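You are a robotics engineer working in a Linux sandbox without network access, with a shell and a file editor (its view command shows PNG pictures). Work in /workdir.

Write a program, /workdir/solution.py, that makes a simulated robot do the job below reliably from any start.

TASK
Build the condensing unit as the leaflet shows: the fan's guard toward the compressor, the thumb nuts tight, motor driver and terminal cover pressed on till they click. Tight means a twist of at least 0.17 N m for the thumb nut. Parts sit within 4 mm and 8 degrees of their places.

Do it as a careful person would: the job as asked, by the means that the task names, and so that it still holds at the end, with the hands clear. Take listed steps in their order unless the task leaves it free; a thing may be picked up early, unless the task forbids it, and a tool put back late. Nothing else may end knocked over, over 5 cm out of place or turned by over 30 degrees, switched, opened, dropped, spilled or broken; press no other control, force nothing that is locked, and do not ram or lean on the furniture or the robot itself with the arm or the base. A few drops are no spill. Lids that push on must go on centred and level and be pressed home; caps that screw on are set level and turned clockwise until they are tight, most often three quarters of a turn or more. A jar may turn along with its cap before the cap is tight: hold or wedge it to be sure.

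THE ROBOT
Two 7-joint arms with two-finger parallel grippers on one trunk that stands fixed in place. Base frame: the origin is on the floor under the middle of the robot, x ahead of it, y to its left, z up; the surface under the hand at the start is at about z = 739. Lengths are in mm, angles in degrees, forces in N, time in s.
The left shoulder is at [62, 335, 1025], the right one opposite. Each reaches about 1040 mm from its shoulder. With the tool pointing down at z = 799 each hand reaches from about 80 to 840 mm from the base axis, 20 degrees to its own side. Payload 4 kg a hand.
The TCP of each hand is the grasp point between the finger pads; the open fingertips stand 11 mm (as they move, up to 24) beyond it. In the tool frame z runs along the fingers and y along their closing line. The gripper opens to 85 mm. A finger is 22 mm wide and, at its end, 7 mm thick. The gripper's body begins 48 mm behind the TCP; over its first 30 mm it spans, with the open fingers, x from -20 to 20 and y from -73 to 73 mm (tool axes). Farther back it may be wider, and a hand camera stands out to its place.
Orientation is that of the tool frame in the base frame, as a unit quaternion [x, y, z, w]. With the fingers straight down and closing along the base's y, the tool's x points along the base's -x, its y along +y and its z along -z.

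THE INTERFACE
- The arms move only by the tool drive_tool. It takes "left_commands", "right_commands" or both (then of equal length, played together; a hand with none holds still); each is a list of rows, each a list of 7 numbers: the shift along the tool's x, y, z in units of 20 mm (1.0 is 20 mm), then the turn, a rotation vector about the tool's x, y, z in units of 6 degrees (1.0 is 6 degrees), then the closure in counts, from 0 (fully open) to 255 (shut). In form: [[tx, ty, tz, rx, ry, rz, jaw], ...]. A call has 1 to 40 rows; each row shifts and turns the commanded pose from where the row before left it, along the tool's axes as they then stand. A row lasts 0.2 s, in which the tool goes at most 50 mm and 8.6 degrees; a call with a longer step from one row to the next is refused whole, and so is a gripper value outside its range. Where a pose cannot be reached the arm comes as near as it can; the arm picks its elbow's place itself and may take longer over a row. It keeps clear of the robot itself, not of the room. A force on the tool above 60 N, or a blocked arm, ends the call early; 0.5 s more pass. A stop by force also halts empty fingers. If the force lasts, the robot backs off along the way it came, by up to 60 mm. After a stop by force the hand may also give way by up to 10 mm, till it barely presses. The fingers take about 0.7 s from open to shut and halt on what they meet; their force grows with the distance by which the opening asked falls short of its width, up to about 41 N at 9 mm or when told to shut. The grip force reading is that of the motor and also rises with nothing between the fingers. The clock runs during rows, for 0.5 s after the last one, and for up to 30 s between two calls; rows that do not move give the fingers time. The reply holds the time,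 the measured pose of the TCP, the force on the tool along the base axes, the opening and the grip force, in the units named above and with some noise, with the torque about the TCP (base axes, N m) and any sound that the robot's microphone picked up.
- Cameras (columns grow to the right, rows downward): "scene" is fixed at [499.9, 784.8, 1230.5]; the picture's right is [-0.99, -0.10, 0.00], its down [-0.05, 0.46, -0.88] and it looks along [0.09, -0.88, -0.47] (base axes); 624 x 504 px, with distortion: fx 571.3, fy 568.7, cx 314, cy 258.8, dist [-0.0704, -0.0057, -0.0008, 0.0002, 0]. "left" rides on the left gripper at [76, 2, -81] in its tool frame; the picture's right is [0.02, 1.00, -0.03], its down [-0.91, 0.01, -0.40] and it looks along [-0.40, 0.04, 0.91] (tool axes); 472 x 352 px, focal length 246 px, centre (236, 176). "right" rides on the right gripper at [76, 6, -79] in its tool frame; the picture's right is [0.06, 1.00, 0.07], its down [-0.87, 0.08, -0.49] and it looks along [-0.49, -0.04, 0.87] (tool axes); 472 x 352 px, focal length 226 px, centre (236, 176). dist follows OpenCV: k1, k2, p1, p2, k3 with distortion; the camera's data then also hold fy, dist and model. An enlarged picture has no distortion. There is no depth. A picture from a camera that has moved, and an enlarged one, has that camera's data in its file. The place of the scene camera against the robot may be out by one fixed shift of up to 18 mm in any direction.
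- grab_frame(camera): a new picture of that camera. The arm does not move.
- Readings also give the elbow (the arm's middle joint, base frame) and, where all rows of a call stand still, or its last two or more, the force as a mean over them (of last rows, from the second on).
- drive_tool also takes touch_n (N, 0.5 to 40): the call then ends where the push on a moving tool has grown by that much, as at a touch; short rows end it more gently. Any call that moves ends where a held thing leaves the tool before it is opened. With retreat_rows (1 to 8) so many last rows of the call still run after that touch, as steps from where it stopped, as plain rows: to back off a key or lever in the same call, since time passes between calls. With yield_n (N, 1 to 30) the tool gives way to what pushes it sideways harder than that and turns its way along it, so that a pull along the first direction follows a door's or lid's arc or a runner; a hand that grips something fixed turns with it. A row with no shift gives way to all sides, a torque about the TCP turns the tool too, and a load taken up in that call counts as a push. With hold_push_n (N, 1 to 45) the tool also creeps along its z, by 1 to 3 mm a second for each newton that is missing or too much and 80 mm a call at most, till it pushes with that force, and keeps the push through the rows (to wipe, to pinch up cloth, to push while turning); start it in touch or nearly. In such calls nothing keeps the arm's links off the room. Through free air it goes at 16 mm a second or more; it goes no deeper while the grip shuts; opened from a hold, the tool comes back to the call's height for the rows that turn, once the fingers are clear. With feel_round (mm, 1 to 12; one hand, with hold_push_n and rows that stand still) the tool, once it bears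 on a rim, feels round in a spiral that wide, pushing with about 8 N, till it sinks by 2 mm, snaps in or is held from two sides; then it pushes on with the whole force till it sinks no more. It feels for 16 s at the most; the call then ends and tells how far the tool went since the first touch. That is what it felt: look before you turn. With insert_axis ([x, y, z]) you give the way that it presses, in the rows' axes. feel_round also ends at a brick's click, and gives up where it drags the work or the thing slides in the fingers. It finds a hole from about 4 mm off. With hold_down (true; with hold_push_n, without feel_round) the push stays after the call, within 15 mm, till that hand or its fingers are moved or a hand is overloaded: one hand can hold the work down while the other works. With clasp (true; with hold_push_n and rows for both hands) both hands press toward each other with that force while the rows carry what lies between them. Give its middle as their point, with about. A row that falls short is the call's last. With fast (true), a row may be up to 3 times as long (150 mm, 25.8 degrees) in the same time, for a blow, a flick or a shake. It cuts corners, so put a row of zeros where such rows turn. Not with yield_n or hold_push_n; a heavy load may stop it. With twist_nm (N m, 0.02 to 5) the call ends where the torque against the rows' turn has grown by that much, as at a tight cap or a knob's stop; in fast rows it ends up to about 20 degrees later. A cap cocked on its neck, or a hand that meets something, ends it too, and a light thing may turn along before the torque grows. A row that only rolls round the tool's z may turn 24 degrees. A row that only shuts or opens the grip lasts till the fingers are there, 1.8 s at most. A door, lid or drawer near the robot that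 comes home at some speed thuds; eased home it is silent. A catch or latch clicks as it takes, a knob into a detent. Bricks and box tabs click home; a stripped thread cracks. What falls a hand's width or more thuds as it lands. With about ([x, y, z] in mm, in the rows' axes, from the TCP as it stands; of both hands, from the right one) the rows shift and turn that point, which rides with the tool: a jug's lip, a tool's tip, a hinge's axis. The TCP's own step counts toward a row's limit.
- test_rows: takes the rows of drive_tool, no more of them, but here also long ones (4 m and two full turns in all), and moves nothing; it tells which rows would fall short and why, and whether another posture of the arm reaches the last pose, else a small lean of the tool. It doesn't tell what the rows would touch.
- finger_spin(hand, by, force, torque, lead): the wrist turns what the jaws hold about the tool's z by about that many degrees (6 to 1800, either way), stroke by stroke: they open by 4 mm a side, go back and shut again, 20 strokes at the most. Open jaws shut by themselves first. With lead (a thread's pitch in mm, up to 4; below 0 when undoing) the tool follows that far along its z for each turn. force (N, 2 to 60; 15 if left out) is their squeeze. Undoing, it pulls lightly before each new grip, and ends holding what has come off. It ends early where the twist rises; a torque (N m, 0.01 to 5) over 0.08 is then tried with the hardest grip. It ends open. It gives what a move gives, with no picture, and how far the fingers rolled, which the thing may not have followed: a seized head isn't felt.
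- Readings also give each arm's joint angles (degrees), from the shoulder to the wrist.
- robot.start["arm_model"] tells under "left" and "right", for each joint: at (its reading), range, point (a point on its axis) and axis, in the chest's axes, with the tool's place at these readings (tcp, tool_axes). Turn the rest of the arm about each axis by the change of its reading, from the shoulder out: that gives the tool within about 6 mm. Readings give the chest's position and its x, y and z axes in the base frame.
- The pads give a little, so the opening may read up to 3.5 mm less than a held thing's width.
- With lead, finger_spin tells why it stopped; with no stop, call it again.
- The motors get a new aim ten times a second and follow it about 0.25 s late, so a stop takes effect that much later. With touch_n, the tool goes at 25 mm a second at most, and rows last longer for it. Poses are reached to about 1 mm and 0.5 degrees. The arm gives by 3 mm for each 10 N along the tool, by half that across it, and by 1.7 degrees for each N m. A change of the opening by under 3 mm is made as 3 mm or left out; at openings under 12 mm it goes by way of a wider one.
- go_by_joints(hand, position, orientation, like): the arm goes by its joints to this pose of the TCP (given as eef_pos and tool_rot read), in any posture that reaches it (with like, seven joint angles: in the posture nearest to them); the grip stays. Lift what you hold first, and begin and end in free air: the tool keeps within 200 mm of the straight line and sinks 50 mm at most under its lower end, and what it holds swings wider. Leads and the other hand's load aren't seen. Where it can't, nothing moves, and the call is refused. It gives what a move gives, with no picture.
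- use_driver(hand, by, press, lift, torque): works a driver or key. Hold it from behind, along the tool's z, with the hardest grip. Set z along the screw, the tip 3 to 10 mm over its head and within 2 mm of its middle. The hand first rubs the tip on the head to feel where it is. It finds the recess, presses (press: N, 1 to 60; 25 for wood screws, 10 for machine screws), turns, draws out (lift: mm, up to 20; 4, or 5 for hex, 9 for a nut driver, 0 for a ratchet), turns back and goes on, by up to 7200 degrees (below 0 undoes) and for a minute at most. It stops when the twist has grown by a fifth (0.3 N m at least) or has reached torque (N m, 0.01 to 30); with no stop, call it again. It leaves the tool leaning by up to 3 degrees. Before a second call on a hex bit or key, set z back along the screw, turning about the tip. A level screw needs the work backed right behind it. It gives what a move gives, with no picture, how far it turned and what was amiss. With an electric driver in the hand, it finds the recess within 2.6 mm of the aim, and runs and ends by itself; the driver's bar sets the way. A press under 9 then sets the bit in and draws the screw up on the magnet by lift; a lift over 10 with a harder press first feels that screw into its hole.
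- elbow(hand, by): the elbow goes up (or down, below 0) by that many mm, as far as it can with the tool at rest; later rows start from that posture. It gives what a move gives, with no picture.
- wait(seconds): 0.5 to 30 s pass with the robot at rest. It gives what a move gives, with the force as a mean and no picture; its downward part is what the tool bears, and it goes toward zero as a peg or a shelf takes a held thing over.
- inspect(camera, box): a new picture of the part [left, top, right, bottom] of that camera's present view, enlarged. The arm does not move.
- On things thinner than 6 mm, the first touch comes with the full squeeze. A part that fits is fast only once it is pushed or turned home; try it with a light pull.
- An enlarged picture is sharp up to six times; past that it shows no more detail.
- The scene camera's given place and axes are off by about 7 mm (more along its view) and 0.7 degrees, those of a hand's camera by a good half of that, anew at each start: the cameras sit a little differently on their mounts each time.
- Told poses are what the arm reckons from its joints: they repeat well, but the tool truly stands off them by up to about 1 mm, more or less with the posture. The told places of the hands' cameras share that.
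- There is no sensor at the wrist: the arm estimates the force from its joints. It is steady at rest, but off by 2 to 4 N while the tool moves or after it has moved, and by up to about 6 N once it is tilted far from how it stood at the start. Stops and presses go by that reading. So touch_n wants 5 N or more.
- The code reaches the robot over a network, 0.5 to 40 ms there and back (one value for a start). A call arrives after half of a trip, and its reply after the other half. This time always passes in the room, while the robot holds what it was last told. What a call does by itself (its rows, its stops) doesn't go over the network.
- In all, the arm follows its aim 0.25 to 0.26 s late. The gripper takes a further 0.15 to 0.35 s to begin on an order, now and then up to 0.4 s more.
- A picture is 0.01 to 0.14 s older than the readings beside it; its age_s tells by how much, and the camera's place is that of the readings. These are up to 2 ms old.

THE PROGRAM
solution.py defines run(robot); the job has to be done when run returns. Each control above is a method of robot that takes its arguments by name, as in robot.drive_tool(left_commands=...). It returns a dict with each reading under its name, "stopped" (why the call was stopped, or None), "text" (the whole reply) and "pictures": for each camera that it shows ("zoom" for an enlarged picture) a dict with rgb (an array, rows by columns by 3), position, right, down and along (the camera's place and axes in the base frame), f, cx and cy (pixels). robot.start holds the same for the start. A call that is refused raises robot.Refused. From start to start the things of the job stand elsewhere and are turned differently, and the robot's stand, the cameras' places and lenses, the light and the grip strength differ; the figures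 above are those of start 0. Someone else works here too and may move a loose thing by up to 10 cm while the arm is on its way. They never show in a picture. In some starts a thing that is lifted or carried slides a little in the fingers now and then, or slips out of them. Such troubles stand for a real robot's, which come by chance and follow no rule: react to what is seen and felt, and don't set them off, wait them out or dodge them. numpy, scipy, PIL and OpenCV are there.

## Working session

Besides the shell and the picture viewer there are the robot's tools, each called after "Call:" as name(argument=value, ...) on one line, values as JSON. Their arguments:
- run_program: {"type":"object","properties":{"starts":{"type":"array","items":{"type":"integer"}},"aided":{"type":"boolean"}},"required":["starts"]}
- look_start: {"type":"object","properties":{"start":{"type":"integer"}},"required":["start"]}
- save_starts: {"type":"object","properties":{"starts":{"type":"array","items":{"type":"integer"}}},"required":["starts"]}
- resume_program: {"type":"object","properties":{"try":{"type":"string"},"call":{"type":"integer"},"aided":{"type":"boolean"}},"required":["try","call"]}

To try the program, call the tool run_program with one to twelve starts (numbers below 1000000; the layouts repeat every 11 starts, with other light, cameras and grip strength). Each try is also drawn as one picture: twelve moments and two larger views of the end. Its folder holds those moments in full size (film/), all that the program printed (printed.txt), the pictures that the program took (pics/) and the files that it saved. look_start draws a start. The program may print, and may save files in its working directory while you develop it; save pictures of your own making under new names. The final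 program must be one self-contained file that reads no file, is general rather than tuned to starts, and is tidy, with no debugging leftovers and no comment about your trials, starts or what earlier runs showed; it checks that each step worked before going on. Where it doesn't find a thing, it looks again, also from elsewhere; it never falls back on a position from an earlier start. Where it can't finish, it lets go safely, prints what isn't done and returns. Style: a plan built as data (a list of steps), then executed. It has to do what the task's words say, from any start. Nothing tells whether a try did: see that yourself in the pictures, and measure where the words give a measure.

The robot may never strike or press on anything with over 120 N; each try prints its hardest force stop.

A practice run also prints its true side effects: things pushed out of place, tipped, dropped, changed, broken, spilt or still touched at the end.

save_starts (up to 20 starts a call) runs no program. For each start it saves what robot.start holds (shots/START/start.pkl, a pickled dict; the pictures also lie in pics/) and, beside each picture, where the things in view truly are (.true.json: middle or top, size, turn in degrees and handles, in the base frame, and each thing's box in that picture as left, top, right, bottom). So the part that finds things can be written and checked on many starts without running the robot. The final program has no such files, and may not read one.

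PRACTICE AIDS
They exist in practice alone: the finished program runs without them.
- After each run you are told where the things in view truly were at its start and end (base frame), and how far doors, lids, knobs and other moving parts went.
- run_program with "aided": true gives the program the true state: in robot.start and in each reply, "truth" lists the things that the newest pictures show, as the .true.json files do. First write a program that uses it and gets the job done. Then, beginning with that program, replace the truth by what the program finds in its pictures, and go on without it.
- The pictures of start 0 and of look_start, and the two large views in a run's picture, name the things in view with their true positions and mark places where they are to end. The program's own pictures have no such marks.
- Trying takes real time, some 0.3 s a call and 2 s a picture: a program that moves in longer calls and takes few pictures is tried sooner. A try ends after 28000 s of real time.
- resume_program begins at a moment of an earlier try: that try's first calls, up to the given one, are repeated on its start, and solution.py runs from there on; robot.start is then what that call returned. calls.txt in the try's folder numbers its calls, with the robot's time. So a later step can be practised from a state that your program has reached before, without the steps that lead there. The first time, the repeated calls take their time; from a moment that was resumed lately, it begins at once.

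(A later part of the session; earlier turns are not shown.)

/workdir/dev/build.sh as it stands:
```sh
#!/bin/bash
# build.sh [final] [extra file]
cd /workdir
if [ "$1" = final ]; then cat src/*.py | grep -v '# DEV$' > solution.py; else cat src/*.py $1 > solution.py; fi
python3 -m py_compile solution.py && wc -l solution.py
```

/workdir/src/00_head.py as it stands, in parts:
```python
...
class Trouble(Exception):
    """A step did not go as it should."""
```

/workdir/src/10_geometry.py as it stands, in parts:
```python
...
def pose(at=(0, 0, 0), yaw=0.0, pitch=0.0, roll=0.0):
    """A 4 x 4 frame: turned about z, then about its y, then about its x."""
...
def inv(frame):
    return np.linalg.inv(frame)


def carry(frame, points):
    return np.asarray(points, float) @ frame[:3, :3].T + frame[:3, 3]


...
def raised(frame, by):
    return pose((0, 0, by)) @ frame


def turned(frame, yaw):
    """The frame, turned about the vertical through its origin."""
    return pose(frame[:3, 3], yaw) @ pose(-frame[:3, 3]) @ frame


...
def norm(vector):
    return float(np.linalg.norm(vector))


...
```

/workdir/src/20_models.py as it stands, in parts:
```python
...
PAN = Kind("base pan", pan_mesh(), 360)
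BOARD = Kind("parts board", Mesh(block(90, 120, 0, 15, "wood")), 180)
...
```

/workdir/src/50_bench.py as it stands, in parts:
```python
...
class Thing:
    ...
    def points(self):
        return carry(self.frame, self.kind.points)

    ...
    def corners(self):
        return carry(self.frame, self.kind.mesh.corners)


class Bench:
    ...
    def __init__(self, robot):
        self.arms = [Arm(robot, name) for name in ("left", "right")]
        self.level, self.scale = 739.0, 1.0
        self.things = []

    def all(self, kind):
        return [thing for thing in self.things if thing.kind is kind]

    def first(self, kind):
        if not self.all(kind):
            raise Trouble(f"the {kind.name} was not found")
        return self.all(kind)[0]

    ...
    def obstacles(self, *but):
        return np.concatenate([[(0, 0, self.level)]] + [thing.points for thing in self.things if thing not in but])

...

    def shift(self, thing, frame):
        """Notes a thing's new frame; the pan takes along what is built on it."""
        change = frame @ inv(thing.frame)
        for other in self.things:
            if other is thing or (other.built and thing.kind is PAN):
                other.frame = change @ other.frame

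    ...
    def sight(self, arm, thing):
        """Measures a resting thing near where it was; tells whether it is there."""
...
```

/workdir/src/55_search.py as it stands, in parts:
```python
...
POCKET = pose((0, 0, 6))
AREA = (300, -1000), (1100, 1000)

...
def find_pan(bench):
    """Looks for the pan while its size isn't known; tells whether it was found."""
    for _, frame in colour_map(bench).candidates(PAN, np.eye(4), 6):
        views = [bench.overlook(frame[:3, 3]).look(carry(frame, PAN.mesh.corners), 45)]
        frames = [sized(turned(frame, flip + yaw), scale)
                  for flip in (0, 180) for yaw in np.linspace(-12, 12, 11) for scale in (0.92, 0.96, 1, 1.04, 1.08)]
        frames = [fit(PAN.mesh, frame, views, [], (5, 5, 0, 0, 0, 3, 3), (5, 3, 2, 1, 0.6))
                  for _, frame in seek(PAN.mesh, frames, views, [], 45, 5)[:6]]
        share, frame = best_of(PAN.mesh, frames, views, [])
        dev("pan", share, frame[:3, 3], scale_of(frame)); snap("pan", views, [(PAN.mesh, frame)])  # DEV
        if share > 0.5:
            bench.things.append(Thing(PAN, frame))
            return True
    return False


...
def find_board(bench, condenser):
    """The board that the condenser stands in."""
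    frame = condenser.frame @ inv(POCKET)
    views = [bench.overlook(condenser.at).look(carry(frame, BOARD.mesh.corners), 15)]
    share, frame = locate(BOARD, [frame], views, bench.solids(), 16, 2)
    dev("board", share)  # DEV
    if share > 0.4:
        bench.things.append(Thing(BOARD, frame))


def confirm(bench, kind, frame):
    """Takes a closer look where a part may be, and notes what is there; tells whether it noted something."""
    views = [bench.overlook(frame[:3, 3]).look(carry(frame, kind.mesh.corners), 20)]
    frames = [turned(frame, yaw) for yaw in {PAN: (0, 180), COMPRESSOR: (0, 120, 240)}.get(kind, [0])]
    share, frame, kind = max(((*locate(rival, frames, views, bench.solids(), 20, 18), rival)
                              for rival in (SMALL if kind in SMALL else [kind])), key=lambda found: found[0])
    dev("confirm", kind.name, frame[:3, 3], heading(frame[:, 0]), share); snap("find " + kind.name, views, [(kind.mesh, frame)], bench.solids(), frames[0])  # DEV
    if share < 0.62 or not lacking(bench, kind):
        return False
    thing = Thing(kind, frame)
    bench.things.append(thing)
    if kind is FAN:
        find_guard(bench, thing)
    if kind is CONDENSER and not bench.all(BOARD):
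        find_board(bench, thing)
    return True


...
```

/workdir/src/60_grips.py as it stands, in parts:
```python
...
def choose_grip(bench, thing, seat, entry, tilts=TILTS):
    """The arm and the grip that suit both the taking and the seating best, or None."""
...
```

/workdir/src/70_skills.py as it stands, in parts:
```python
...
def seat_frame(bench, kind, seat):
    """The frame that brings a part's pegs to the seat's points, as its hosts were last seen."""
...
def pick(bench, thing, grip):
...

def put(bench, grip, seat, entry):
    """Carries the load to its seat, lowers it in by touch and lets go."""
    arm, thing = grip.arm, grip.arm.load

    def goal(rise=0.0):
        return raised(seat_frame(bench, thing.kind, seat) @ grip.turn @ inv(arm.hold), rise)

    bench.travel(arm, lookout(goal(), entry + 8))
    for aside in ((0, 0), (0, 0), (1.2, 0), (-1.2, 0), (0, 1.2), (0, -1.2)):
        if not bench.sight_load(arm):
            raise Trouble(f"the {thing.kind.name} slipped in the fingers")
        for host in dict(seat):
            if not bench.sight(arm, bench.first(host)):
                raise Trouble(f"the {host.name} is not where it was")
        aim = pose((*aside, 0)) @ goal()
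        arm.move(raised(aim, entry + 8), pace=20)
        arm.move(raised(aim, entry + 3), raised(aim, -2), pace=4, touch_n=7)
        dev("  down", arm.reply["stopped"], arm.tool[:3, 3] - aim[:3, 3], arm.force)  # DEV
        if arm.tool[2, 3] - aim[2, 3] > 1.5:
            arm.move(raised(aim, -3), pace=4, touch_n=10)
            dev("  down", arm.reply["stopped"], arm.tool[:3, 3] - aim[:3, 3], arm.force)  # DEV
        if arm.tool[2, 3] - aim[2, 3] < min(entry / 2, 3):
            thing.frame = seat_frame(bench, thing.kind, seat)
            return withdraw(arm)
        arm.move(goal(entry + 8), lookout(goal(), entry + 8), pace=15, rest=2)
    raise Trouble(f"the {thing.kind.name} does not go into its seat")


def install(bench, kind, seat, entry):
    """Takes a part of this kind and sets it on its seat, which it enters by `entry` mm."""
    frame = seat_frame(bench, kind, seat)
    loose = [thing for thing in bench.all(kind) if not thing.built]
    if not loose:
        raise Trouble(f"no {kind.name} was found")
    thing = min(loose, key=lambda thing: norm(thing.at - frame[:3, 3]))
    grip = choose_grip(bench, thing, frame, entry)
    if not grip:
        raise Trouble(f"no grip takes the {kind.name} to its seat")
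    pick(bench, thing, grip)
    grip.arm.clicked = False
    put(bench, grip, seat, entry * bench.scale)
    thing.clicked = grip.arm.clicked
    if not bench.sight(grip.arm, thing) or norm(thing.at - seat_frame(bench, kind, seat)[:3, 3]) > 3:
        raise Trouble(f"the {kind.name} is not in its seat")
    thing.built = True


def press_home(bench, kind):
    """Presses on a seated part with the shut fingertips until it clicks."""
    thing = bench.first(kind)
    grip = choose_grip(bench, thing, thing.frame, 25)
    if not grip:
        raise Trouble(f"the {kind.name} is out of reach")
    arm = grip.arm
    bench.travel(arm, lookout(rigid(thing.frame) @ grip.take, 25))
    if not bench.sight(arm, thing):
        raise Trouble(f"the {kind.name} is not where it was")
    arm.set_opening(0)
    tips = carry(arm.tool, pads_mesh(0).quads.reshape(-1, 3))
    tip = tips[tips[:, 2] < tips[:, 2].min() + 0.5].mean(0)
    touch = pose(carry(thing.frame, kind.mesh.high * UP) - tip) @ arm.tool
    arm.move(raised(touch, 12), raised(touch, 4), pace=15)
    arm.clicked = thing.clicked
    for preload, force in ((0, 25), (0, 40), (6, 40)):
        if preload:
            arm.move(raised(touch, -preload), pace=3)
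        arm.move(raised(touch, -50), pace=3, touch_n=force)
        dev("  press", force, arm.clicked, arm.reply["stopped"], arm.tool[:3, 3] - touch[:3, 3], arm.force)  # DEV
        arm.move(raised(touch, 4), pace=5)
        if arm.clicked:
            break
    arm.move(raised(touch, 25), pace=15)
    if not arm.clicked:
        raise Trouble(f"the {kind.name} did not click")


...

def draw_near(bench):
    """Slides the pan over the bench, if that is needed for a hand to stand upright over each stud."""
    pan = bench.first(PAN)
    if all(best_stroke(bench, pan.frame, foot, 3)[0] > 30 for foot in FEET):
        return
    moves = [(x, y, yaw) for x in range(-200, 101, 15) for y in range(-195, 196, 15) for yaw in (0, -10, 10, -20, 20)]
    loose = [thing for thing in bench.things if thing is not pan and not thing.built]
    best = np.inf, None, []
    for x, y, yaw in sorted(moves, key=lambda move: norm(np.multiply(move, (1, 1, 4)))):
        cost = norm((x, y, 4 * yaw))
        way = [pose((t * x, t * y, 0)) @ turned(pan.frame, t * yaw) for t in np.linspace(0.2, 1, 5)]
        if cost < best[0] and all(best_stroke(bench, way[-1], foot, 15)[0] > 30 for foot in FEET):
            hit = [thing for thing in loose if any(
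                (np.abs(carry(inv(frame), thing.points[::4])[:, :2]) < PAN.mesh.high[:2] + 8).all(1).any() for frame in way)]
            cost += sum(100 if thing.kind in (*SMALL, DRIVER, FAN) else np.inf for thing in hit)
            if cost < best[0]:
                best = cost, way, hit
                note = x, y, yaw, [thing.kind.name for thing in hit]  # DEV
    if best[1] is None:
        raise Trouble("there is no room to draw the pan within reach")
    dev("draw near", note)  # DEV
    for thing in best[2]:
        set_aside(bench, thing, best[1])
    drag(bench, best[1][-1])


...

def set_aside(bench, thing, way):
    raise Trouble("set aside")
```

View /workdir/view/a.png

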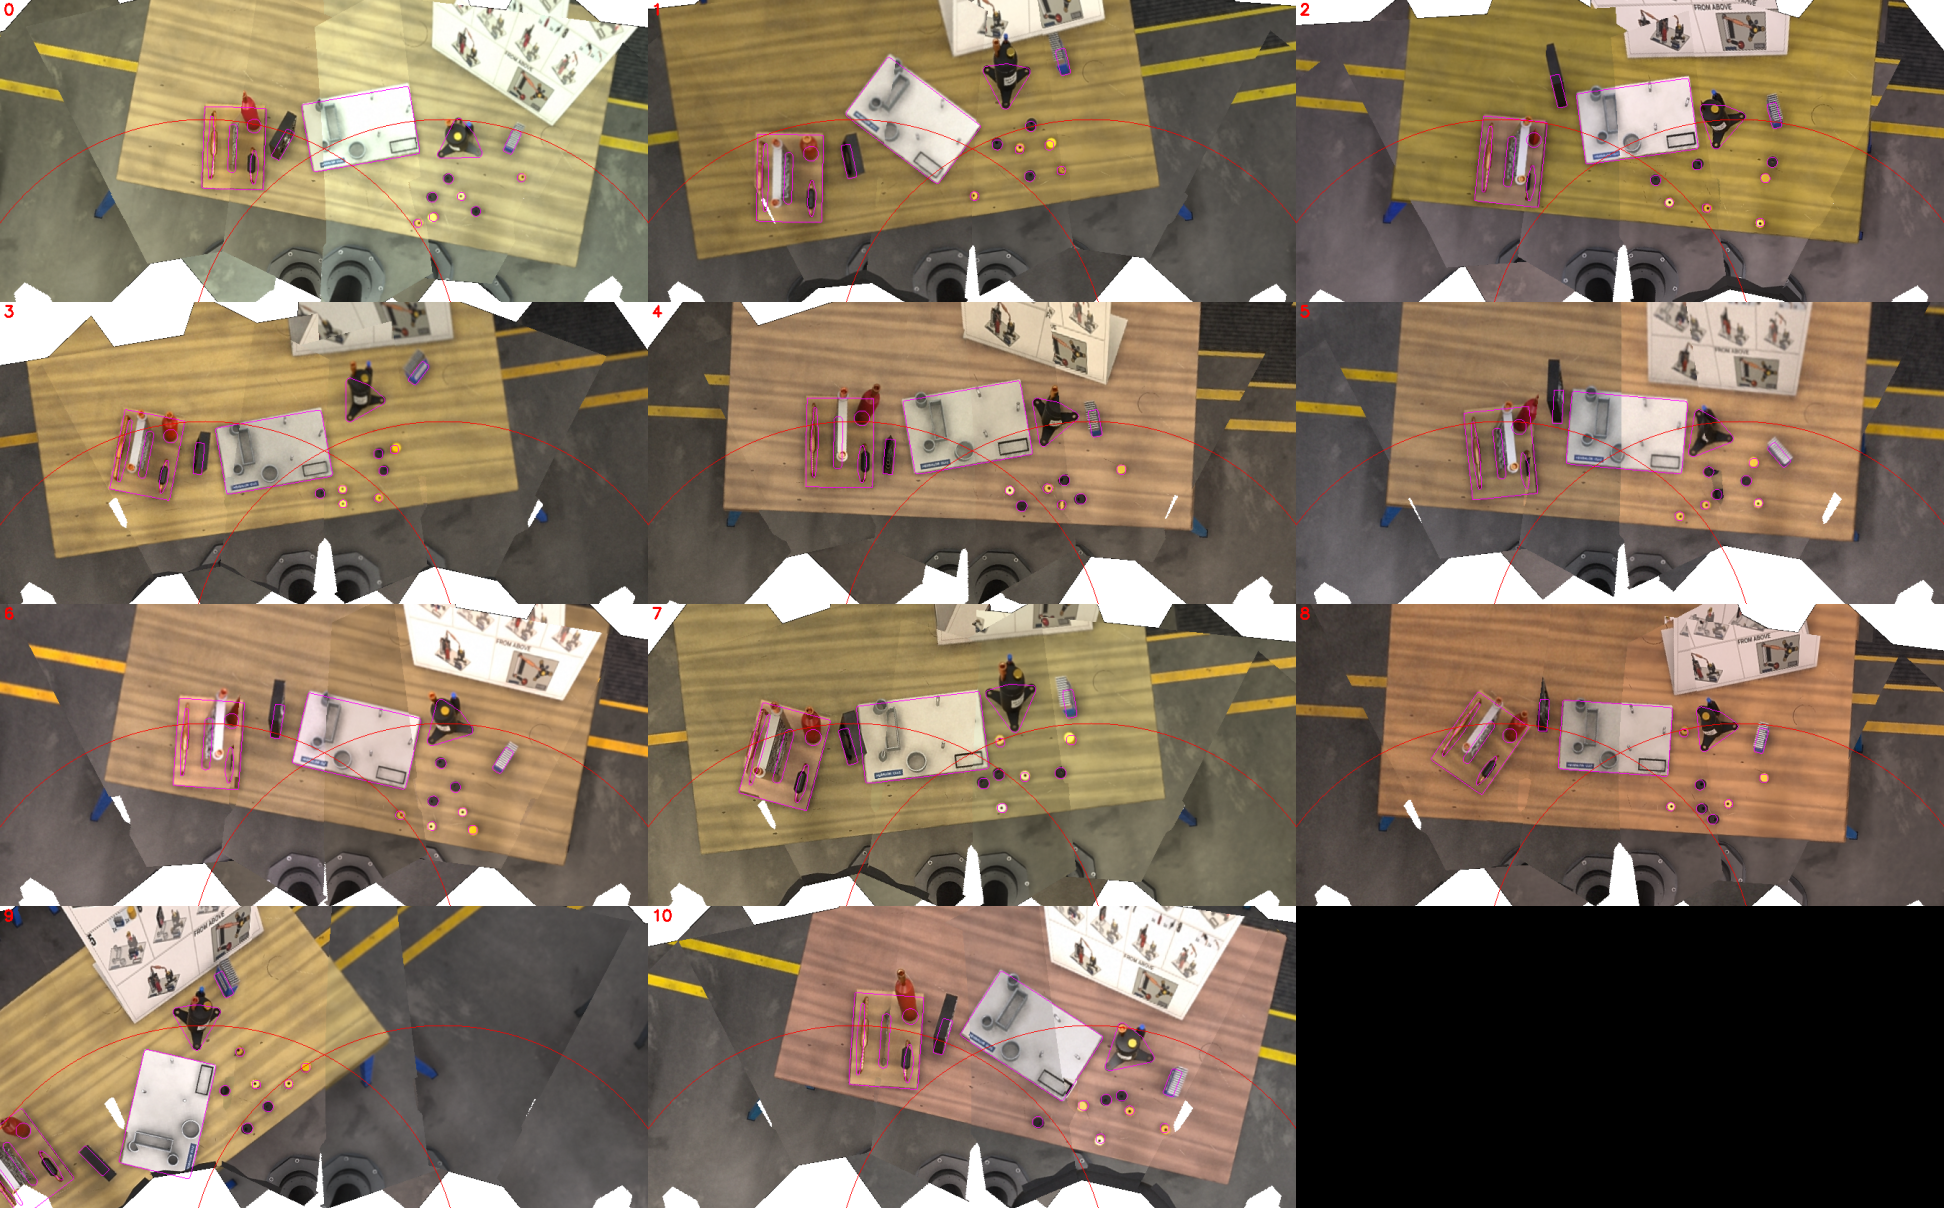

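```bash
cd /workdir && python3 - <<'E'
s=open('src/70_skills.py').read()
s=s.replace('''

def set_aside(bench, thing, way):
    raise Trouble("set aside")
''','')
s=s.replace('''def put(bench, grip, seat, entry):
    """Carries the load to its seat, lowers it in by touch and lets go."""''','''def put(bench, grip, place, entry, hosts=()):
    """Carries the load to the frame that place() gives once the hosts are seen, lowers it by touch and lets go."""''')
s=s.replace("raised(seat_frame(bench, thing.kind, seat) @ grip.turn","raised(place() @ grip.turn").replace("for host in dict(seat):","for host in hosts:").replace("thing.frame = seat_frame(bench, thing.kind, seat)","thing.frame = place()")
a=s.index('def install('); b=s.index('def press_home')
s=s[:a]+'''def set_aside(bench, thing, suits):
    """Moves a part to a free spot near the pan, in a frame that suits."""
    home = thing.frame
    for spot, yaw in itertools.product(bench.free_spots(thing)[:60], (0, -45, 45, 90) if thing.kind.period else [0]):
        thing.frame = frame = pose(spot - home[:3, 3]) @ turned(home, yaw)
        good = suits(thing)
        thing.frame = home
        grip = good and choose_grip(bench, thing, frame, 6)
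        if grip:
            pick(bench, thing, grip)
            return put(bench, grip, lambda: frame, 6)
    raise Trouble(f"there is no free spot for the {thing.kind.name}")


def install(bench, kind, seat, entry):
    """Takes a part of this kind and sets it on its seat, which it enters by `entry` mm."""
    def place():
        return seat_frame(bench, kind, seat)

    def grip_for(part):
        return choose_grip(bench, part, place(), entry)

    loose = [thing for thing in bench.all(kind) if not thing.built]
    if not loose:
        raise Trouble(f"no {kind.name} was found")
    thing = min(loose, key=lambda thing: norm(thing.at - place()[:3, 3]))
    if not grip_for(thing):
        set_aside(bench, thing, grip_for)
    grip = grip_for(thing)
    pick(bench, thing, grip)
    grip.arm.clicked = False
    put(bench, grip, place, entry * bench.scale, dict(seat))
    thing.clicked = grip.arm.clicked
    if not bench.sight(grip.arm, thing) or norm(thing.at - place()[:3, 3]) > 3:
        raise Trouble(f"the {kind.name} is not in its seat")
    thing.built = True


'''+s[b:]
s=s.replace('''            hit = [thing for thing in loose if any(
                (np.abs(carry(inv(frame), thing.points[::4])[:, :2]) < PAN.mesh.high[:2] + 8).all(1).any() for frame in way)]
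''','''            hit = [thing for thing in loose if swept(thing, way, 8)]
''').replace("set_aside(bench, thing, best[1])","set_aside(bench, thing, lambda moved: not swept(moved, best[1], 30))")
s=s.replace('''def draw_near(bench):''','''def swept(thing, way, margin):
    """Whether the pan comes near a thing in any of these frames."""
    return any((np.abs(carry(inv(frame), thing.points[::4])[:, :2]) < PAN.mesh.high[:2] + margin).all(1).any()
               for frame in way)


def draw_near(bench):''')
open('src/70_skills.py','w').write(s)
s=open('src/50_bench.py').read()
s=s.replace('''        self.things = []
''','''        self.things = []
        self.ground = []    # places where things have stood
''').replace('''    def all(self, kind):''','''    def add(self, kind, frame):
        self.things.append(Thing(kind, frame))
        self.ground += [*self.things[-1].corners[:, :2]]
        return self.things[-1]

    def all(self, kind):''').replace('''    def shift(self''','''    def free_spots(self, thing):
        """Places on the bench with room for a thing and the fingers, the handiest first."""
        hull = cv2.convexHull(np.array(self.ground, np.float32))
        spots = np.array([(x, y, self.level) for x in range(300, 1000, 30) for y in range(-990, 1000, 30)
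                          if cv2.pointPolygonTest(hull, (x, y), True) > 30])
        room = cKDTree(self.obstacles(thing)[:, :2]).query(spots[:, :2])[0] - norm(thing.kind.mesh.high[:2])
        pan = self.first(PAN).at
        return sorted(spots[room > 30], key=lambda spot: norm(spot - thing.at) + norm(spot - pan) / 2 + 4 * max(
            min(norm((spot - arm.shoulder)[:2]) for arm in self.arms) - 640, 0))

    def shift(self''')
open('src/50_bench.py','w').write(s)
s=open('src/55_search.py').read()
s=s.replace("bench.things.append(Thing(PAN, frame))","bench.add(PAN, frame)").replace("bench.things.append(Thing(BOARD, frame))","bench.add(BOARD, frame)").replace('''    thing = Thing(kind, frame)
    bench.things.append(thing)
''','''    thing = bench.add(kind, frame)
''').replace("AREA = (300, -1000), (1100, 1000)","AREA = (230, -1030), (1100, 1030)")
open('src/55_search.py','w').write(s)
E
dev/build.sh
```

```text
1562 solution.py
```

Call:
run_program(starts=[0,1,2,3,4,5,6,7,8,9,10], aided=true)

```text
start 0: the program ran to its end; ended at 289 s after 161 calls; force stops 0; side effects: none; picture: runs/019_start0/film.png
truly, at the start (base frame, mm): compressor mount middle [553.0, -300.0, 746.0], turned -79.0 degrees; compressor mount middle [604.0, -345.0, 746.0], turned -85.0 degrees; compressor mount middle [514.0, -421.0, 746.0], turned -91.0 degrees; small compressor middle [696.0, -388.0, 792.0], turned -118.0 degrees; guarded fan middle [699.0, 115.0, 782.0], turned -120.0 degrees; finned condenser middle [689.0, 255.0, 806.0], turned 88.0 degrees; small receiver middle [751.0, 195.0, 806.0], turned -68.0 degrees; discharge pipe middle [691.0, 315.0, 764.0], turned 178.0 degrees; liquid pipe middle [636.0, 195.0, 765.0], turned 178.0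 degrees; thumb nut middle [481.0, -259.0, 746.0], turned -94.0 degrees; thumb nut middle [607.0, -547.0, 746.0], turned -70.0 degrees; thumb nut middle [555.0, -381.0, 746.0], turned -90.0 degrees; terminal cover middle [498.0, -304.0, 747.0], turned -121.0 degrees; motor driver middle [707.0, -522.0, 762.0], turned -25.0 degrees; base pan middle [742.0, -101.0, 759.0], turned -80.0 degrees; leaflet middle [931.0, -515.0, 863.0], turned -123.0 degrees
truly, at the end (base frame, mm): compressor mount middle [741.0, -223.0, 758.0], turned -58.0 degrees; compressor mount middle [767.0, -125.0, 758.0], turned -25.0 degrees; compressor mount middle [669.0, -152.0, 758.0], turned -52.0 degrees; small compressor middle [729.0, -180.0, 819.0], turned -74.0 degrees; guarded fan middle [699.0, 115.0, 782.0], turned -120.0 degrees; finned condenser middle [689.0, 255.0, 806.0], turned 88.0 degrees; small receiver middle [751.0, 195.0, 806.0], turned -68.0 degrees; discharge pipe middle [691.0, 315.0, 764.0], turned 178.0 degrees; liquid pipe middle [636.0, 195.0, 765.0], turned 178.0 degrees; thumb nut middle [481.0, -259.0, 746.0], turned -94.0 degrees; thumb nut middle [607.0, -547.0, 746.0], turned -70.0 degrees; thumb nut middle [555.0, -381.0, 746.0], turned -90.0 degrees; terminal cover middle [498.0, -304.0, 747.0], turned -121.0 degrees; motor driver middle [707.0, -522.0, 762.0], turned -25.0 degrees; base pan middle [690.0, -100.0, 759.0], turned -75.0 degrees; parts board middle [689.0, 251.0, 746.0], turned -92.0 degrees
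bring the studs within reach: the base pan did not follow the hand

start 1: the program ran to its end; ended at 321 s after 159 calls; force stops 0; side effects: none; picture: runs/019_start1/film.png
truly, at the start (base frame, mm): compressor mount middle [699.0, -69.0, 742.0], turned -41.0 degrees; compressor mount middle [750.0, -162.0, 742.0], turned -111.0 degrees; compressor mount middle [611.0, -159.0, 742.0], turned -110.0 degrees; small compressor middle [879.0, -108.0, 791.0], turned -62.0 degrees; guarded fan middle [653.0, 343.0, 781.0], turned -78.0 degrees; finned condenser middle [606.0, 511.0, 806.0], turned 89.0 degrees; small receiver middle [674.0, 448.0, 806.0], turned -68.0 degrees; discharge pipe middle [608.0, 575.0, 762.0], turned 179.0 degrees; liquid pipe middle [550.0, 446.0, 763.0], turned 179.0 degrees; thumb nut middle [685.0, -131.0, 742.0], turned -90.0 degrees; thumb nut middle [556.0, -6.0, 742.0], turned -91.0 degrees; thumb nut middle [627.0, -247.0, 742.0], turned -97.0 degrees; terminal cover middle [697.0, -214.0, 743.0], turned -95.0 degrees; motor driver middle [929.0, -252.0, 759.0], turned 13.0 degrees; parts board middle [606.0, 507.0, 742.0], turned -91.0 degrees; base pan middle [766.0, 165.0, 756.0], turned -127.0 degrees
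truly, at the end (base frame, mm): compressor mount middle [752.0, 111.0, 754.0], turned -29.0 degrees; compressor mount middle [651.0, 74.0, 754.0], turned -102.0 degrees; compressor mount middle [669.0, 180.0, 754.0], turned -84.0 degrees; small compressor middle [681.0, 110.0, 819.0], turned -130.0 degrees; guarded fan middle [653.0, 343.0, 781.0], turned -78.0 degrees; finned condenser middle [606.0, 511.0, 806.0], turned 89.0 degrees; small receiver middle [674.0, 448.0, 806.0], turned -68.0 degrees; discharge pipe middle [608.0, 575.0, 762.0], turned 179.0 degrees; liquid pipe middle [550.0, 446.0, 763.0], turned 179.0 degrees; thumb nut middle [685.0, -131.0, 742.0], turned -90.0 degrees; thumb nut middle [556.0, -6.0, 742.0], turned -91.0 degrees; thumb nut middle [627.0, -247.0, 742.0], turned -97.0 degrees; terminal cover middle [697.0, -214.0, 743.0], turned -95.0 degrees; motor driver middle [929.0, -252.0, 759.0], turned 13.0 degrees; base pan middle [727.0, 193.0, 756.0], turned -130.0 degrees; parts board middle [606.0, 507.0, 742.0], turned -91.0 degrees
bring the studs within reach: the base pan did not follow the hand

start 2: the program ran to its end; ended at 206 s after 112 calls; force stops 0; side effects: none; picture: runs/019_start2/film.png
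truly, at the start (base frame, mm): compressor mount middle [600.0, -98.0, 743.0], turned -90.0 degrees; compressor mount middle [643.0, -213.0, 743.0], turned -92.0 degrees; compressor mount middle [650.0, -422.0, 743.0], turned -136.0 degrees; small compressor middle [763.0, -293.0, 791.0], turned -72.0 degrees; guarded fan middle [848.0, 171.0, 780.0], turned -76.0 degrees; finned condenser middle [652.0, 307.0, 805.0], turned 84.0 degrees; small receiver middle [712.0, 240.0, 805.0], turned 63.0 degrees; discharge pipe middle [659.0, 370.0, 762.0], turned 174.0 degrees; liquid pipe middle [592.0, 248.0, 763.0], turned 174.0 degrees; thumb nut middle [538.0, -136.0, 743.0], turned -56.0 degrees; thumb nut middle [523.0, -239.0, 743.0], turned -75.0 degrees; thumb nut middle [483.0, -389.0, 743.0], turned -126.0 degrees; terminal cover middle [606.0, -403.0, 744.0], turned -89.0 degrees; motor driver middle [780.0, -428.0, 760.0], turned 15.0 degrees; parts board middle [652.0, 304.0, 743.0], turned -96.0 degrees; base pan middle [764.0, -47.0, 756.0], turned -82.0 degrees
truly, at the end (base frame, mm): compressor mount middle [575.0, -22.0, 743.0], turned -85.0 degrees; compressor mount middle [840.0, -84.0, 755.0], turned -46.0 degrees; compressor mount middle [650.0, -422.0, 743.0], turned -136.0 degrees; small compressor middle [763.0, -293.0, 791.0], turned -72.0 degrees; guarded fan middle [848.0, 171.0, 780.0], turned -76.0 degrees; finned condenser middle [652.0, 307.0, 805.0], turned 84.0 degrees; small receiver middle [712.0, 240.0, 805.0], turned 63.0 degrees; discharge pipe middle [659.0, 370.0, 762.0], turned 174.0 degrees; liquid pipe middle [592.0, 248.0, 763.0], turned 174.0 degrees; thumb nut middle [538.0, -136.0, 743.0], turned -56.0 degrees;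 thumb nut middle [523.0, -239.0, 743.0], turned -75.0 degrees; thumb nut middle [483.0, -389.0, 743.0], turned -126.0 degrees; terminal cover middle [606.0, -403.0, 744.0], turned -89.0 degrees; motor driver middle [780.0, -428.0, 760.0], turned 15.0 degrees; base pan middle [764.0, -47.0, 756.0], turned -82.0 degrees; parts board middle [652.0, 304.0, 743.0], turned -96.0 degrees
set mount 2: the fingers did not get hold of the mount

start 3: the program ran to its end; ended at 230 s after 110 calls; force stops 0; side effects: none; picture: runs/019_start3/film.png
truly, at the start (base frame, mm): compressor mount middle [569.0, 12.0, 753.0], turned -56.0 degrees; compressor mount middle [632.0, -164.0, 753.0], turned -92.0 degrees; compressor mount middle [679.0, -150.0, 753.0], turned -51.0 degrees; small compressor middle [828.0, -114.0, 799.0], turned -91.0 degrees; guarded fan middle [666.0, 349.0, 789.0], turned -96.0 degrees; finned condenser middle [677.0, 495.0, 812.0], turned 79.0 degrees; small receiver middle [728.0, 427.0, 812.0], turned 65.0 degrees; discharge pipe middle [688.0, 554.0, 771.0], turned 169.0 degrees; liquid pipe middle [615.0, 445.0, 772.0], turned 169.0 degrees; thumb nut middle [540.0, -52.0, 753.0], turned -64.0 degrees; thumb nut middle [580.0, -51.0, 753.0], turned -62.0 degrees; thumb nut middle [556.0, -150.0, 753.0], turned -48.0 degrees; terminal cover middle [691.0, -195.0, 754.0], turned -91.0 degrees; motor driver middle [903.0, -262.0, 769.0], turned -37.0 degrees; base pan middle [684.0, 140.0, 766.0], turned -80.0 degrees; parts board middle [676.0, 492.0, 753.0], turned -101.0 degrees
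truly, at the end (base frame, mm): compressor mount middle [757.0, 110.0, 764.0], turned -39.0 degrees; compressor mount middle [632.0, -164.0, 753.0], turned -92.0 degrees; compressor mount middle [725.0, -52.0, 758.0], turned 53.0 degrees; small compressor middle [828.0, -114.0, 799.0], turned -91.0 degrees; guarded fan middle [666.0, 349.0, 789.0], turned -96.0 degrees; finned condenser middle [677.0, 495.0, 812.0], turned 79.0 degrees; small receiver middle [728.0, 427.0, 812.0], turned 65.0 degrees; discharge pipe middle [688.0, 554.0, 771.0], turned 169.0 degrees; liquid pipe middle [615.0, 445.0, 772.0], turned 169.0 degrees; thumb nut middle [540.0, -52.0, 753.0], turned -64.0 degrees; thumb nut middle [580.0, -51.0, 753.0], turned -62.0 degrees; thumb nut middle [556.0, -150.0, 753.0], turned -48.0 degrees; terminal cover middle [691.0, -195.0, 754.0], turned -91.0 degrees; motor driver middle [903.0, -262.0, 769.0], turned -37.0 degrees; base pan middle [684.0, 140.0, 766.0], turned -80.0 degrees; leaflet middle [1074.0, -123.0, 887.0], turned -83.0 degrees
set mount 2: the right arm was stopped on its way

start 4: the program ran to its end; ended at 852 s after 386 calls; force stops 0; side effects: none; picture: runs/019_start4/film.png
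truly, at the start (base frame, mm): compressor mount middle [554.0, -301.0, 745.0], turned -58.0 degrees; compressor mount middle [534.0, -137.0, 745.0], turned -71.0 degrees; compressor mount middle [606.0, -256.0, 745.0], turned -89.0 degrees; small compressor middle [775.0, -236.0, 795.0], turned -80.0 degrees; guarded fan middle [671.0, 231.0, 784.0], turned -95.0 degrees; finned condenser middle [710.0, 373.0, 810.0], turned 89.0 degrees; small receiver middle [778.0, 307.0, 810.0], turned 67.0 degrees; discharge pipe middle [711.0, 438.0, 765.0], turned 179.0 degrees; liquid pipe middle [651.0, 306.0, 766.0], turned 179.0 degrees; thumb nut middle [583.0, -209.0, 745.0], turned -94.0 degrees; thumb nut middle [537.0, -248.0, 745.0], turned -114.0 degrees; thumb nut middle [577.0, -104.0, 745.0], turned -105.0 degrees; terminal cover middle [635.0, -414.0, 746.0], turned -101.0 degrees; motor driver middle [764.0, -341.0, 762.0], turned 10.0 degrees; base pan middle [752.0, 13.0, 759.0], turned -80.0 degrees; parts board middle [710.0, 368.0, 744.0], turned -91.0 degrees
truly, at the end (base frame, mm): compressor mount middle [600.0, -31.0, 757.0], turned -21.0 degrees; compressor mount middle [712.0, -29.0, 757.0], turned -138.0 degrees; compressor mount middle [659.0, -126.0, 757.0], turned -98.0 degrees; small compressor middle [658.0, -78.0, 824.0], turned -88.0 degrees; guarded fan middle [671.0, 231.0, 784.0], turned -95.0 degrees; finned condenser middle [710.0, 373.0, 810.0], turned 89.0 degrees; small receiver middle [778.0, 307.0, 810.0], turned 67.0 degrees; discharge pipe middle [711.0, 438.0, 765.0], turned 179.0 degrees; liquid pipe middle [651.0, 306.0, 766.0], turned 179.0 degrees; thumb nut middle [659.0, -126.0, 784.0], turned 160.0 degrees;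 thumb nut middle [600.0, -32.0, 784.0], turned -99.0 degrees; thumb nut middle [711.0, -29.0, 778.0], turned 171.0 degrees; terminal cover middle [635.0, -414.0, 746.0], turned -101.0 degrees; motor driver middle [764.0, -341.0, 762.0], turned 10.0 degrees; base pan middle [636.0, 18.0, 759.0], turned -88.0 degrees; leaflet middle [1025.0, -204.0, 868.0], turned -108.0 degrees
tighten thumb nut 1: the thumb nut does not come tight

start 5: the program ran to its end; ended at 263 s after 150 calls; force stops 0; side effects: none; picture: runs/019_start5/film.png
truly, at the start (base frame, mm): compressor mount middle [629.0, -245.0, 752.0], turned -69.0 degrees; compressor mount middle [566.0, -268.0, 752.0], turned -98.0 degrees; compressor mount middle [604.0, -350.0, 752.0], turned -105.0 degrees; small compressor middle [729.0, -256.0, 801.0], turned -99.0 degrees; guarded fan middle [810.0, 173.0, 790.0], turned -93.0 degrees; finned condenser middle [680.0, 336.0, 815.0], turned 96.0 degrees; small receiver middle [754.0, 281.0, 815.0], turned -153.0 degrees; discharge pipe middle [674.0, 400.0, 771.0], turned -174.0 degrees; liquid pipe middle [632.0, 265.0, 772.0], turned -173.0 degrees; thumb nut middle [506.0, -164.0, 752.0], turned -102.0 degrees; thumb nut middle [537.0, -235.0, 752.0], turned -84.0 degrees; thumb nut middle [543.0, -384.0, 752.0], turned -63.0 degrees; terminal cover middle [654.0, -371.0, 753.0], turned -96.0 degrees; motor driver middle [676.0, -441.0, 769.0], turned 41.0 degrees; parts board middle [681.0, 332.0, 752.0], turned -84.0 degrees; base pan middle [738.0, -18.0, 766.0], turned -95.0 degrees
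truly, at the end (base frame, mm): compressor mount middle [770.0, -67.0, 764.0], turned -91.0 degrees; compressor mount middle [724.0, -164.0, 764.0], turned -29.0 degrees; compressor mount middle [662.0, -75.0, 764.0], turned -63.0 degrees; small compressor middle [720.0, -117.0, 829.0], turned -85.0 degrees; guarded fan middle [810.0, 173.0, 790.0], turned -93.0 degrees; finned condenser middle [680.0, 336.0, 815.0], turned 96.0 degrees; small receiver middle [754.0, 281.0, 815.0], turned -153.0 degrees; discharge pipe middle [674.0, 400.0, 771.0], turned -174.0 degrees; liquid pipe middle [632.0, 265.0, 772.0], turned -173.0 degrees; thumb nut middle [506.0, -164.0, 752.0], turned -102.0 degrees; thumb nut middle [537.0, -235.0, 752.0], turned -84.0 degrees; thumb nut middle [543.0, -384.0, 752.0], turned -63.0 degrees; terminal cover middle [654.0, -371.0, 753.0], turned -96.0 degrees; motor driver middle [676.0, -441.0, 769.0], turned 41.0 degrees; base pan middle [694.0, -25.0, 766.0], turned -86.0 degrees; parts board middle [681.0, 332.0, 752.0], turned -84.0 degrees
bring the studs within reach: the base pan did not follow the hand

start 6: the program ran to its end; ended at 712 s after 374 calls; force stops 0; side effects: none; picture: runs/019_start6/film.png
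truly, at the start (base frame, mm): compressor mount middle [658.0, -324.0, 750.0], turned -98.0 degrees; compressor mount middle [553.0, -303.0, 750.0], turned -69.0 degrees; compressor mount middle [592.0, -364.0, 750.0], turned -77.0 degrees; small compressor middle [761.0, -356.0, 799.0], turned -104.0 degrees; guarded fan middle [775.0, 130.0, 788.0], turned -99.0 degrees; finned condenser middle [712.0, 325.0, 813.0], turned 86.0 degrees; small receiver middle [776.0, 258.0, 813.0], turned -69.0 degrees; discharge pipe middle [717.0, 389.0, 769.0], turned 176.0 degrees; liquid pipe middle [653.0, 263.0, 770.0], turned 176.0 degrees; thumb nut middle [514.0, -210.0, 750.0], turned -73.0 degrees; thumb nut middle [484.0, -299.0, 750.0], turned -102.0 degrees; thumb nut middle [523.0, -384.0, 750.0], turned -120.0 degrees; terminal cover middle [474.0, -412.0, 751.0], turned -74.0 degrees; motor driver middle [666.0, -496.0, 767.0], turned -33.0 degrees; base pan middle [720.0, -90.0, 763.0], turned -103.0 degrees
truly, at the end (base frame, mm): compressor mount middle [753.0, -160.0, 761.0], turned -79.0 degrees; compressor mount middle [681.0, -243.0, 762.0], turned -58.0 degrees; compressor mount middle [646.0, -140.0, 762.0], turned -60.0 degrees; small compressor middle [690.0, -196.0, 827.0], turned -102.0 degrees; guarded fan middle [775.0, 130.0, 788.0], turned -99.0 degrees; finned condenser middle [712.0, 325.0, 813.0], turned 86.0 degrees; small receiver middle [776.0, 258.0, 813.0], turned -69.0 degrees; discharge pipe middle [717.0, 389.0, 769.0], turned 176.0 degrees; liquid pipe middle [653.0, 263.0, 770.0], turned 176.0 degrees; thumb nut middle [752.0, -161.0, 781.0], turned -140.0 degrees; thumb nut middle [681.0, -242.0, 788.0], turned 168.0 degrees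; thumb nut middle [647.0, -140.0, 788.0], turned 0.0 degrees; terminal cover middle [474.0, -412.0, 751.0], turned -74.0 degrees; motor driver middle [666.0, -496.0, 767.0], turned -33.0 degrees; base pan middle [691.0, -101.0, 763.0], turned -101.0 degrees; leaflet middle [971.0, -476.0, 874.0], turned -103.0 degrees
tighten thumb nut 1: the thumb nut does not come tight

start 7: the program ran to its end; ended at 262 s after 142 calls; force stops 0; side effects: cu compressor is still touched; picture: runs/019_start7/film.png
truly, at the start (base frame, mm): compressor mount middle [631.0, -245.0, 754.0], turned -86.0 degrees; compressor mount middle [602.0, -32.0, 754.0], turned -126.0 degrees; compressor mount middle [627.0, -74.0, 754.0], turned -73.0 degrees; small compressor middle [833.0, -124.0, 806.0], turned -54.0 degrees; guarded fan middle [705.0, 345.0, 795.0], turned -74.0 degrees; finned condenser middle [678.0, 525.0, 822.0], turned 75.0 degrees; small receiver middle [730.0, 442.0, 822.0], turned 102.0 degrees; discharge pipe middle [696.0, 591.0, 775.0], turned 165.0 degrees; liquid pipe middle [602.0, 473.0, 776.0], turned 165.0 degrees; thumb nut middle [534.0, -83.0, 754.0], turned -78.0 degrees; thumb nut middle [716.0, -78.0, 754.0], turned -119.0 degrees; thumb nut middle [620.0, -146.0, 754.0], turned -81.0 degrees; terminal cover middle [723.0, -275.0, 755.0], turned -118.0 degrees; motor driver middle [824.0, -271.0, 772.0], turned 10.0 degrees; base pan middle [730.0, 138.0, 769.0], turned -83.0 degrees
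truly, at the end (base frame, mm): compressor mount middle [676.0, 156.0, 767.0], turned -70.0 degrees; compressor mount middle [790.0, 168.0, 767.0], turned -112.0 degrees; compressor mount middle [743.0, 62.0, 767.0], turned -88.0 degrees; small compressor middle [740.0, 19.0, 856.0], turned -84.0 degrees; guarded fan middle [697.0, 395.0, 795.0], turned -84.0 degrees; finned condenser middle [678.0, 533.0, 822.0], turned 77.0 degrees; small receiver middle [733.0, 451.0, 822.0], turned 104.0 degrees; discharge pipe middle [694.0, 599.0, 775.0], turned 167.0 degrees; liquid pipe middle [604.0, 477.0, 776.0], turned 167.0 degrees; thumb nut middle [534.0, -83.0, 754.0], turned -78.0 degrees; thumb nut middle [716.0, -78.0, 754.0], turned -119.0 degrees; thumb nut middle [620.0, -146.0, 754.0], turned -81.0 degrees; terminal cover middle [723.0, -275.0, 755.0], turned -118.0 degrees; motor driver middle [824.0, -271.0, 772.0], turned 10.0 degrees; base pan middle [709.0, 210.0, 769.0], turned -84.0 degrees; leaflet middle [1102.0, -111.0, 882.0], turned -84.0 degrees
set the compressor: the right arm was stopped on its way

start 8: the program ran to its end; ended at 291 s after 156 calls; force stops 0; side effects: none; picture: runs/019_start8/film.png
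truly, at the start (base frame, mm): compressor mount middle [503.0, -256.0, 741.0], turned -84.0 degrees; compressor mount middle [598.0, -221.0, 741.0], turned -120.0 degrees; compressor mount middle [532.0, -225.0, 741.0], turned -137.0 degrees; small compressor middle [757.0, -272.0, 787.0], turned -85.0 degrees; guarded fan middle [792.0, 213.0, 777.0], turned -94.0 degrees; finned condenser middle [716.0, 393.0, 801.0], turned 55.0 degrees; small receiver middle [735.0, 307.0, 801.0], turned 66.0 degrees; discharge pipe middle [752.0, 442.0, 759.0], turned 145.0 degrees; liquid pipe middle [638.0, 372.0, 760.0], turned 145.0 degrees; thumb nut middle [538.0, -140.0, 741.0], turned -62.0 degrees; thumb nut middle [546.0, -301.0, 741.0], turned -88.0 degrees; thumb nut middle [743.0, -176.0, 741.0], turned -103.0 degrees; terminal cover middle [617.0, -399.0, 742.0], turned -119.0 degrees; motor driver middle [721.0, -391.0, 757.0], turned -15.0 degrees; base pan middle [728.0, 14.0, 754.0], turned -94.0 degrees; parts board middle [714.0, 390.0, 740.0], turned -125.0 degrees
truly, at the end (base frame, mm): compressor mount middle [628.0, -20.0, 752.0], turned -66.0 degrees; compressor mount middle [729.0, -25.0, 752.0], turned -73.0 degrees; compressor mount middle [675.0, -111.0, 752.0], turned -151.0 degrees; small compressor middle [677.0, -66.0, 814.0], turned -93.0 degrees; guarded fan middle [792.0, 213.0, 777.0], turned -94.0 degrees; finned condenser middle [716.0, 393.0, 801.0], turned 55.0 degrees; small receiver middle [735.0, 307.0, 801.0], turned 66.0 degrees; discharge pipe middle [752.0, 442.0, 759.0], turned 145.0 degrees; liquid pipe middle [638.0, 372.0, 760.0], turned 145.0 degrees; thumb nut middle [538.0, -140.0, 741.0], turned -62.0 degrees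; thumb nut middle [546.0, -301.0, 741.0], turned -88.0 degrees; thumb nut middle [743.0, -176.0, 741.0], turned -103.0 degrees; terminal cover middle [617.0, -399.0, 742.0], turned -119.0 degrees; motor driver middle [721.0, -391.0, 757.0], turned -15.0 degrees; base pan middle [663.0, 23.0, 754.0], turned -93.0 degrees; parts board middle [714.0, 390.0, 740.0], turned -125.0 degrees
bring the studs within reach: the base pan did not follow the hand

start 9: the program ran to its end; ended at 1132 s after 499 calls; force stops 0; side effects: none; picture: runs/019_start9/film.png
truly, at the start (base frame, mm): compressor mount middle [484.0, 213.0, 746.0], turned -57.0 degrees; compressor mount middle [588.0, 276.0, 746.0], turned -17.0 degrees; compressor mount middle [544.0, 156.0, 746.0], turned -70.0 degrees; small compressor middle [783.0, 341.0, 795.0], turned -60.0 degrees; guarded fan middle [393.0, 640.0, 784.0], turned -45.0 degrees; finned condenser middle [385.0, 845.0, 809.0], turned 127.0 degrees; small receiver middle [477.0, 836.0, 809.0], turned -141.0 degrees; discharge pipe middle [346.0, 896.0, 765.0], turned -143.0 degrees; liquid pipe middle [380.0, 758.0, 766.0], turned -143.0 degrees; thumb nut middle [695.0, 234.0, 746.0], turned -38.0 degrees; thumb nut middle [605.0, 189.0, 746.0], turned -88.0 degrees; thumb nut middle [606.0, 99.0, 746.0], turned -54.0 degrees; terminal cover middle [652.0, 52.0, 747.0], turned -37.0 degrees; motor driver middle [883.0, 279.0, 763.0], turned 27.0 degrees; base pan middle [523.0, 436.0, 759.0], turned -13.0 degrees; parts board middle [387.0, 841.0, 745.0], turned -53.0 degrees
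truly, at the end (base frame, mm): compressor mount middle [665.0, 423.0, 758.0], turned -31.0 degrees; compressor mount middle [584.0, 497.0, 758.0], turned -48.0 degrees; compressor mount middle [561.0, 391.0, 758.0], turned -68.0 degrees; small compressor middle [618.0, 434.0, 823.0], turned -12.0 degrees; guarded fan middle [454.0, 473.0, 796.0], turned -13.0 degrees; finned condenser middle [420.0, 480.0, 815.0], turned 168.0 degrees; small receiver middle [487.0, 375.0, 815.0], turned -140.0 degrees; discharge pipe middle [346.0, 896.0, 765.0], turned -143.0 degrees; liquid pipe middle [380.0, 758.0, 766.0], turned -143.0 degrees; thumb nut middle [585.0, 497.0, 778.0], turned -178.0 degrees; thumb nut middle [665.0, 424.0, 778.0], turned -129.0 degrees; thumb nut middle [561.0, 391.0, 778.0], turned -125.0 degrees; terminal cover middle [612.0, 429.0, 859.0], turned -22.0 degrees; motor driver middle [617.0, 338.0, 775.0], turned -13.0 degrees; base pan middle [523.0, 437.0, 759.0], turned -12.0 degrees; parts board middle [387.0, 841.0, 745.0], turned -53.0 degrees
set the liquid pipe: no liquid pipe was found

start 10: the program ran to its end; ended at 207 s after 105 calls; force stops 0; side effects: none; picture: runs/019_start10/film.png
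truly, at the start (base frame, mm): compressor mount middle [501.0, -182.0, 749.0], turned -94.0 degrees; compressor mount middle [563.0, -372.0, 749.0], turned -94.0 degrees; compressor mount middle [574.0, -415.0, 749.0], turned -78.0 degrees; small compressor middle [695.0, -446.0, 800.0], turned -108.0 degrees; guarded fan middle [738.0, 82.0, 789.0], turned -107.0 degrees; finned condenser middle [726.0, 243.0, 815.0], turned 86.0 degrees; small receiver middle [794.0, 172.0, 815.0], turned 78.0 degrees; discharge pipe middle [731.0, 311.0, 769.0], turned 176.0 degrees; liquid pipe middle [663.0, 177.0, 770.0], turned 176.0 degrees; thumb nut middle [484.0, -534.0, 749.0], turned -130.0 degrees; thumb nut middle [455.0, -356.0, 749.0], turned -78.0 degrees; thumb nut middle [533.0, -437.0, 749.0], turned -99.0 degrees; terminal cover middle [547.0, -309.0, 750.0], turned -129.0 degrees; motor driver middle [610.0, -556.0, 767.0], turned -21.0 degrees
truly, at the end (base frame, mm): compressor mount middle [501.0, -182.0, 749.0], turned -94.0 degrees; compressor mount middle [777.0, -248.0, 761.0], turned -32.0 degrees; compressor mount middle [589.0, -338.0, 749.0], turned -71.0 degrees; small compressor middle [695.0, -446.0, 800.0], turned -108.0 degrees; guarded fan middle [738.0, 82.0, 789.0], turned -107.0 degrees; finned condenser middle [726.0, 243.0, 815.0], turned 86.0 degrees; small receiver middle [794.0, 172.0, 815.0], turned 78.0 degrees; discharge pipe middle [731.0, 311.0, 769.0], turned 176.0 degrees; liquid pipe middle [663.0, 177.0, 770.0], turned 176.0 degrees; thumb nut middle [484.0, -534.0, 749.0], turned -130.0 degrees; thumb nut middle [455.0, -356.0, 749.0], turned -78.0 degrees; thumb nut middle [533.0, -437.0, 749.0], turned -99.0 degrees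; terminal cover middle [547.0, -309.0, 750.0], turned -129.0 degrees; motor driver middle [610.0, -556.0, 767.0], turned -21.0 degrees; base pan middle [740.0, -165.0, 763.0], turned -123.0 degrees; leaflet middle [947.0, -439.0, 865.0], turned -114.0 degrees
set mount 2: the fingers did not get hold of the mount
```

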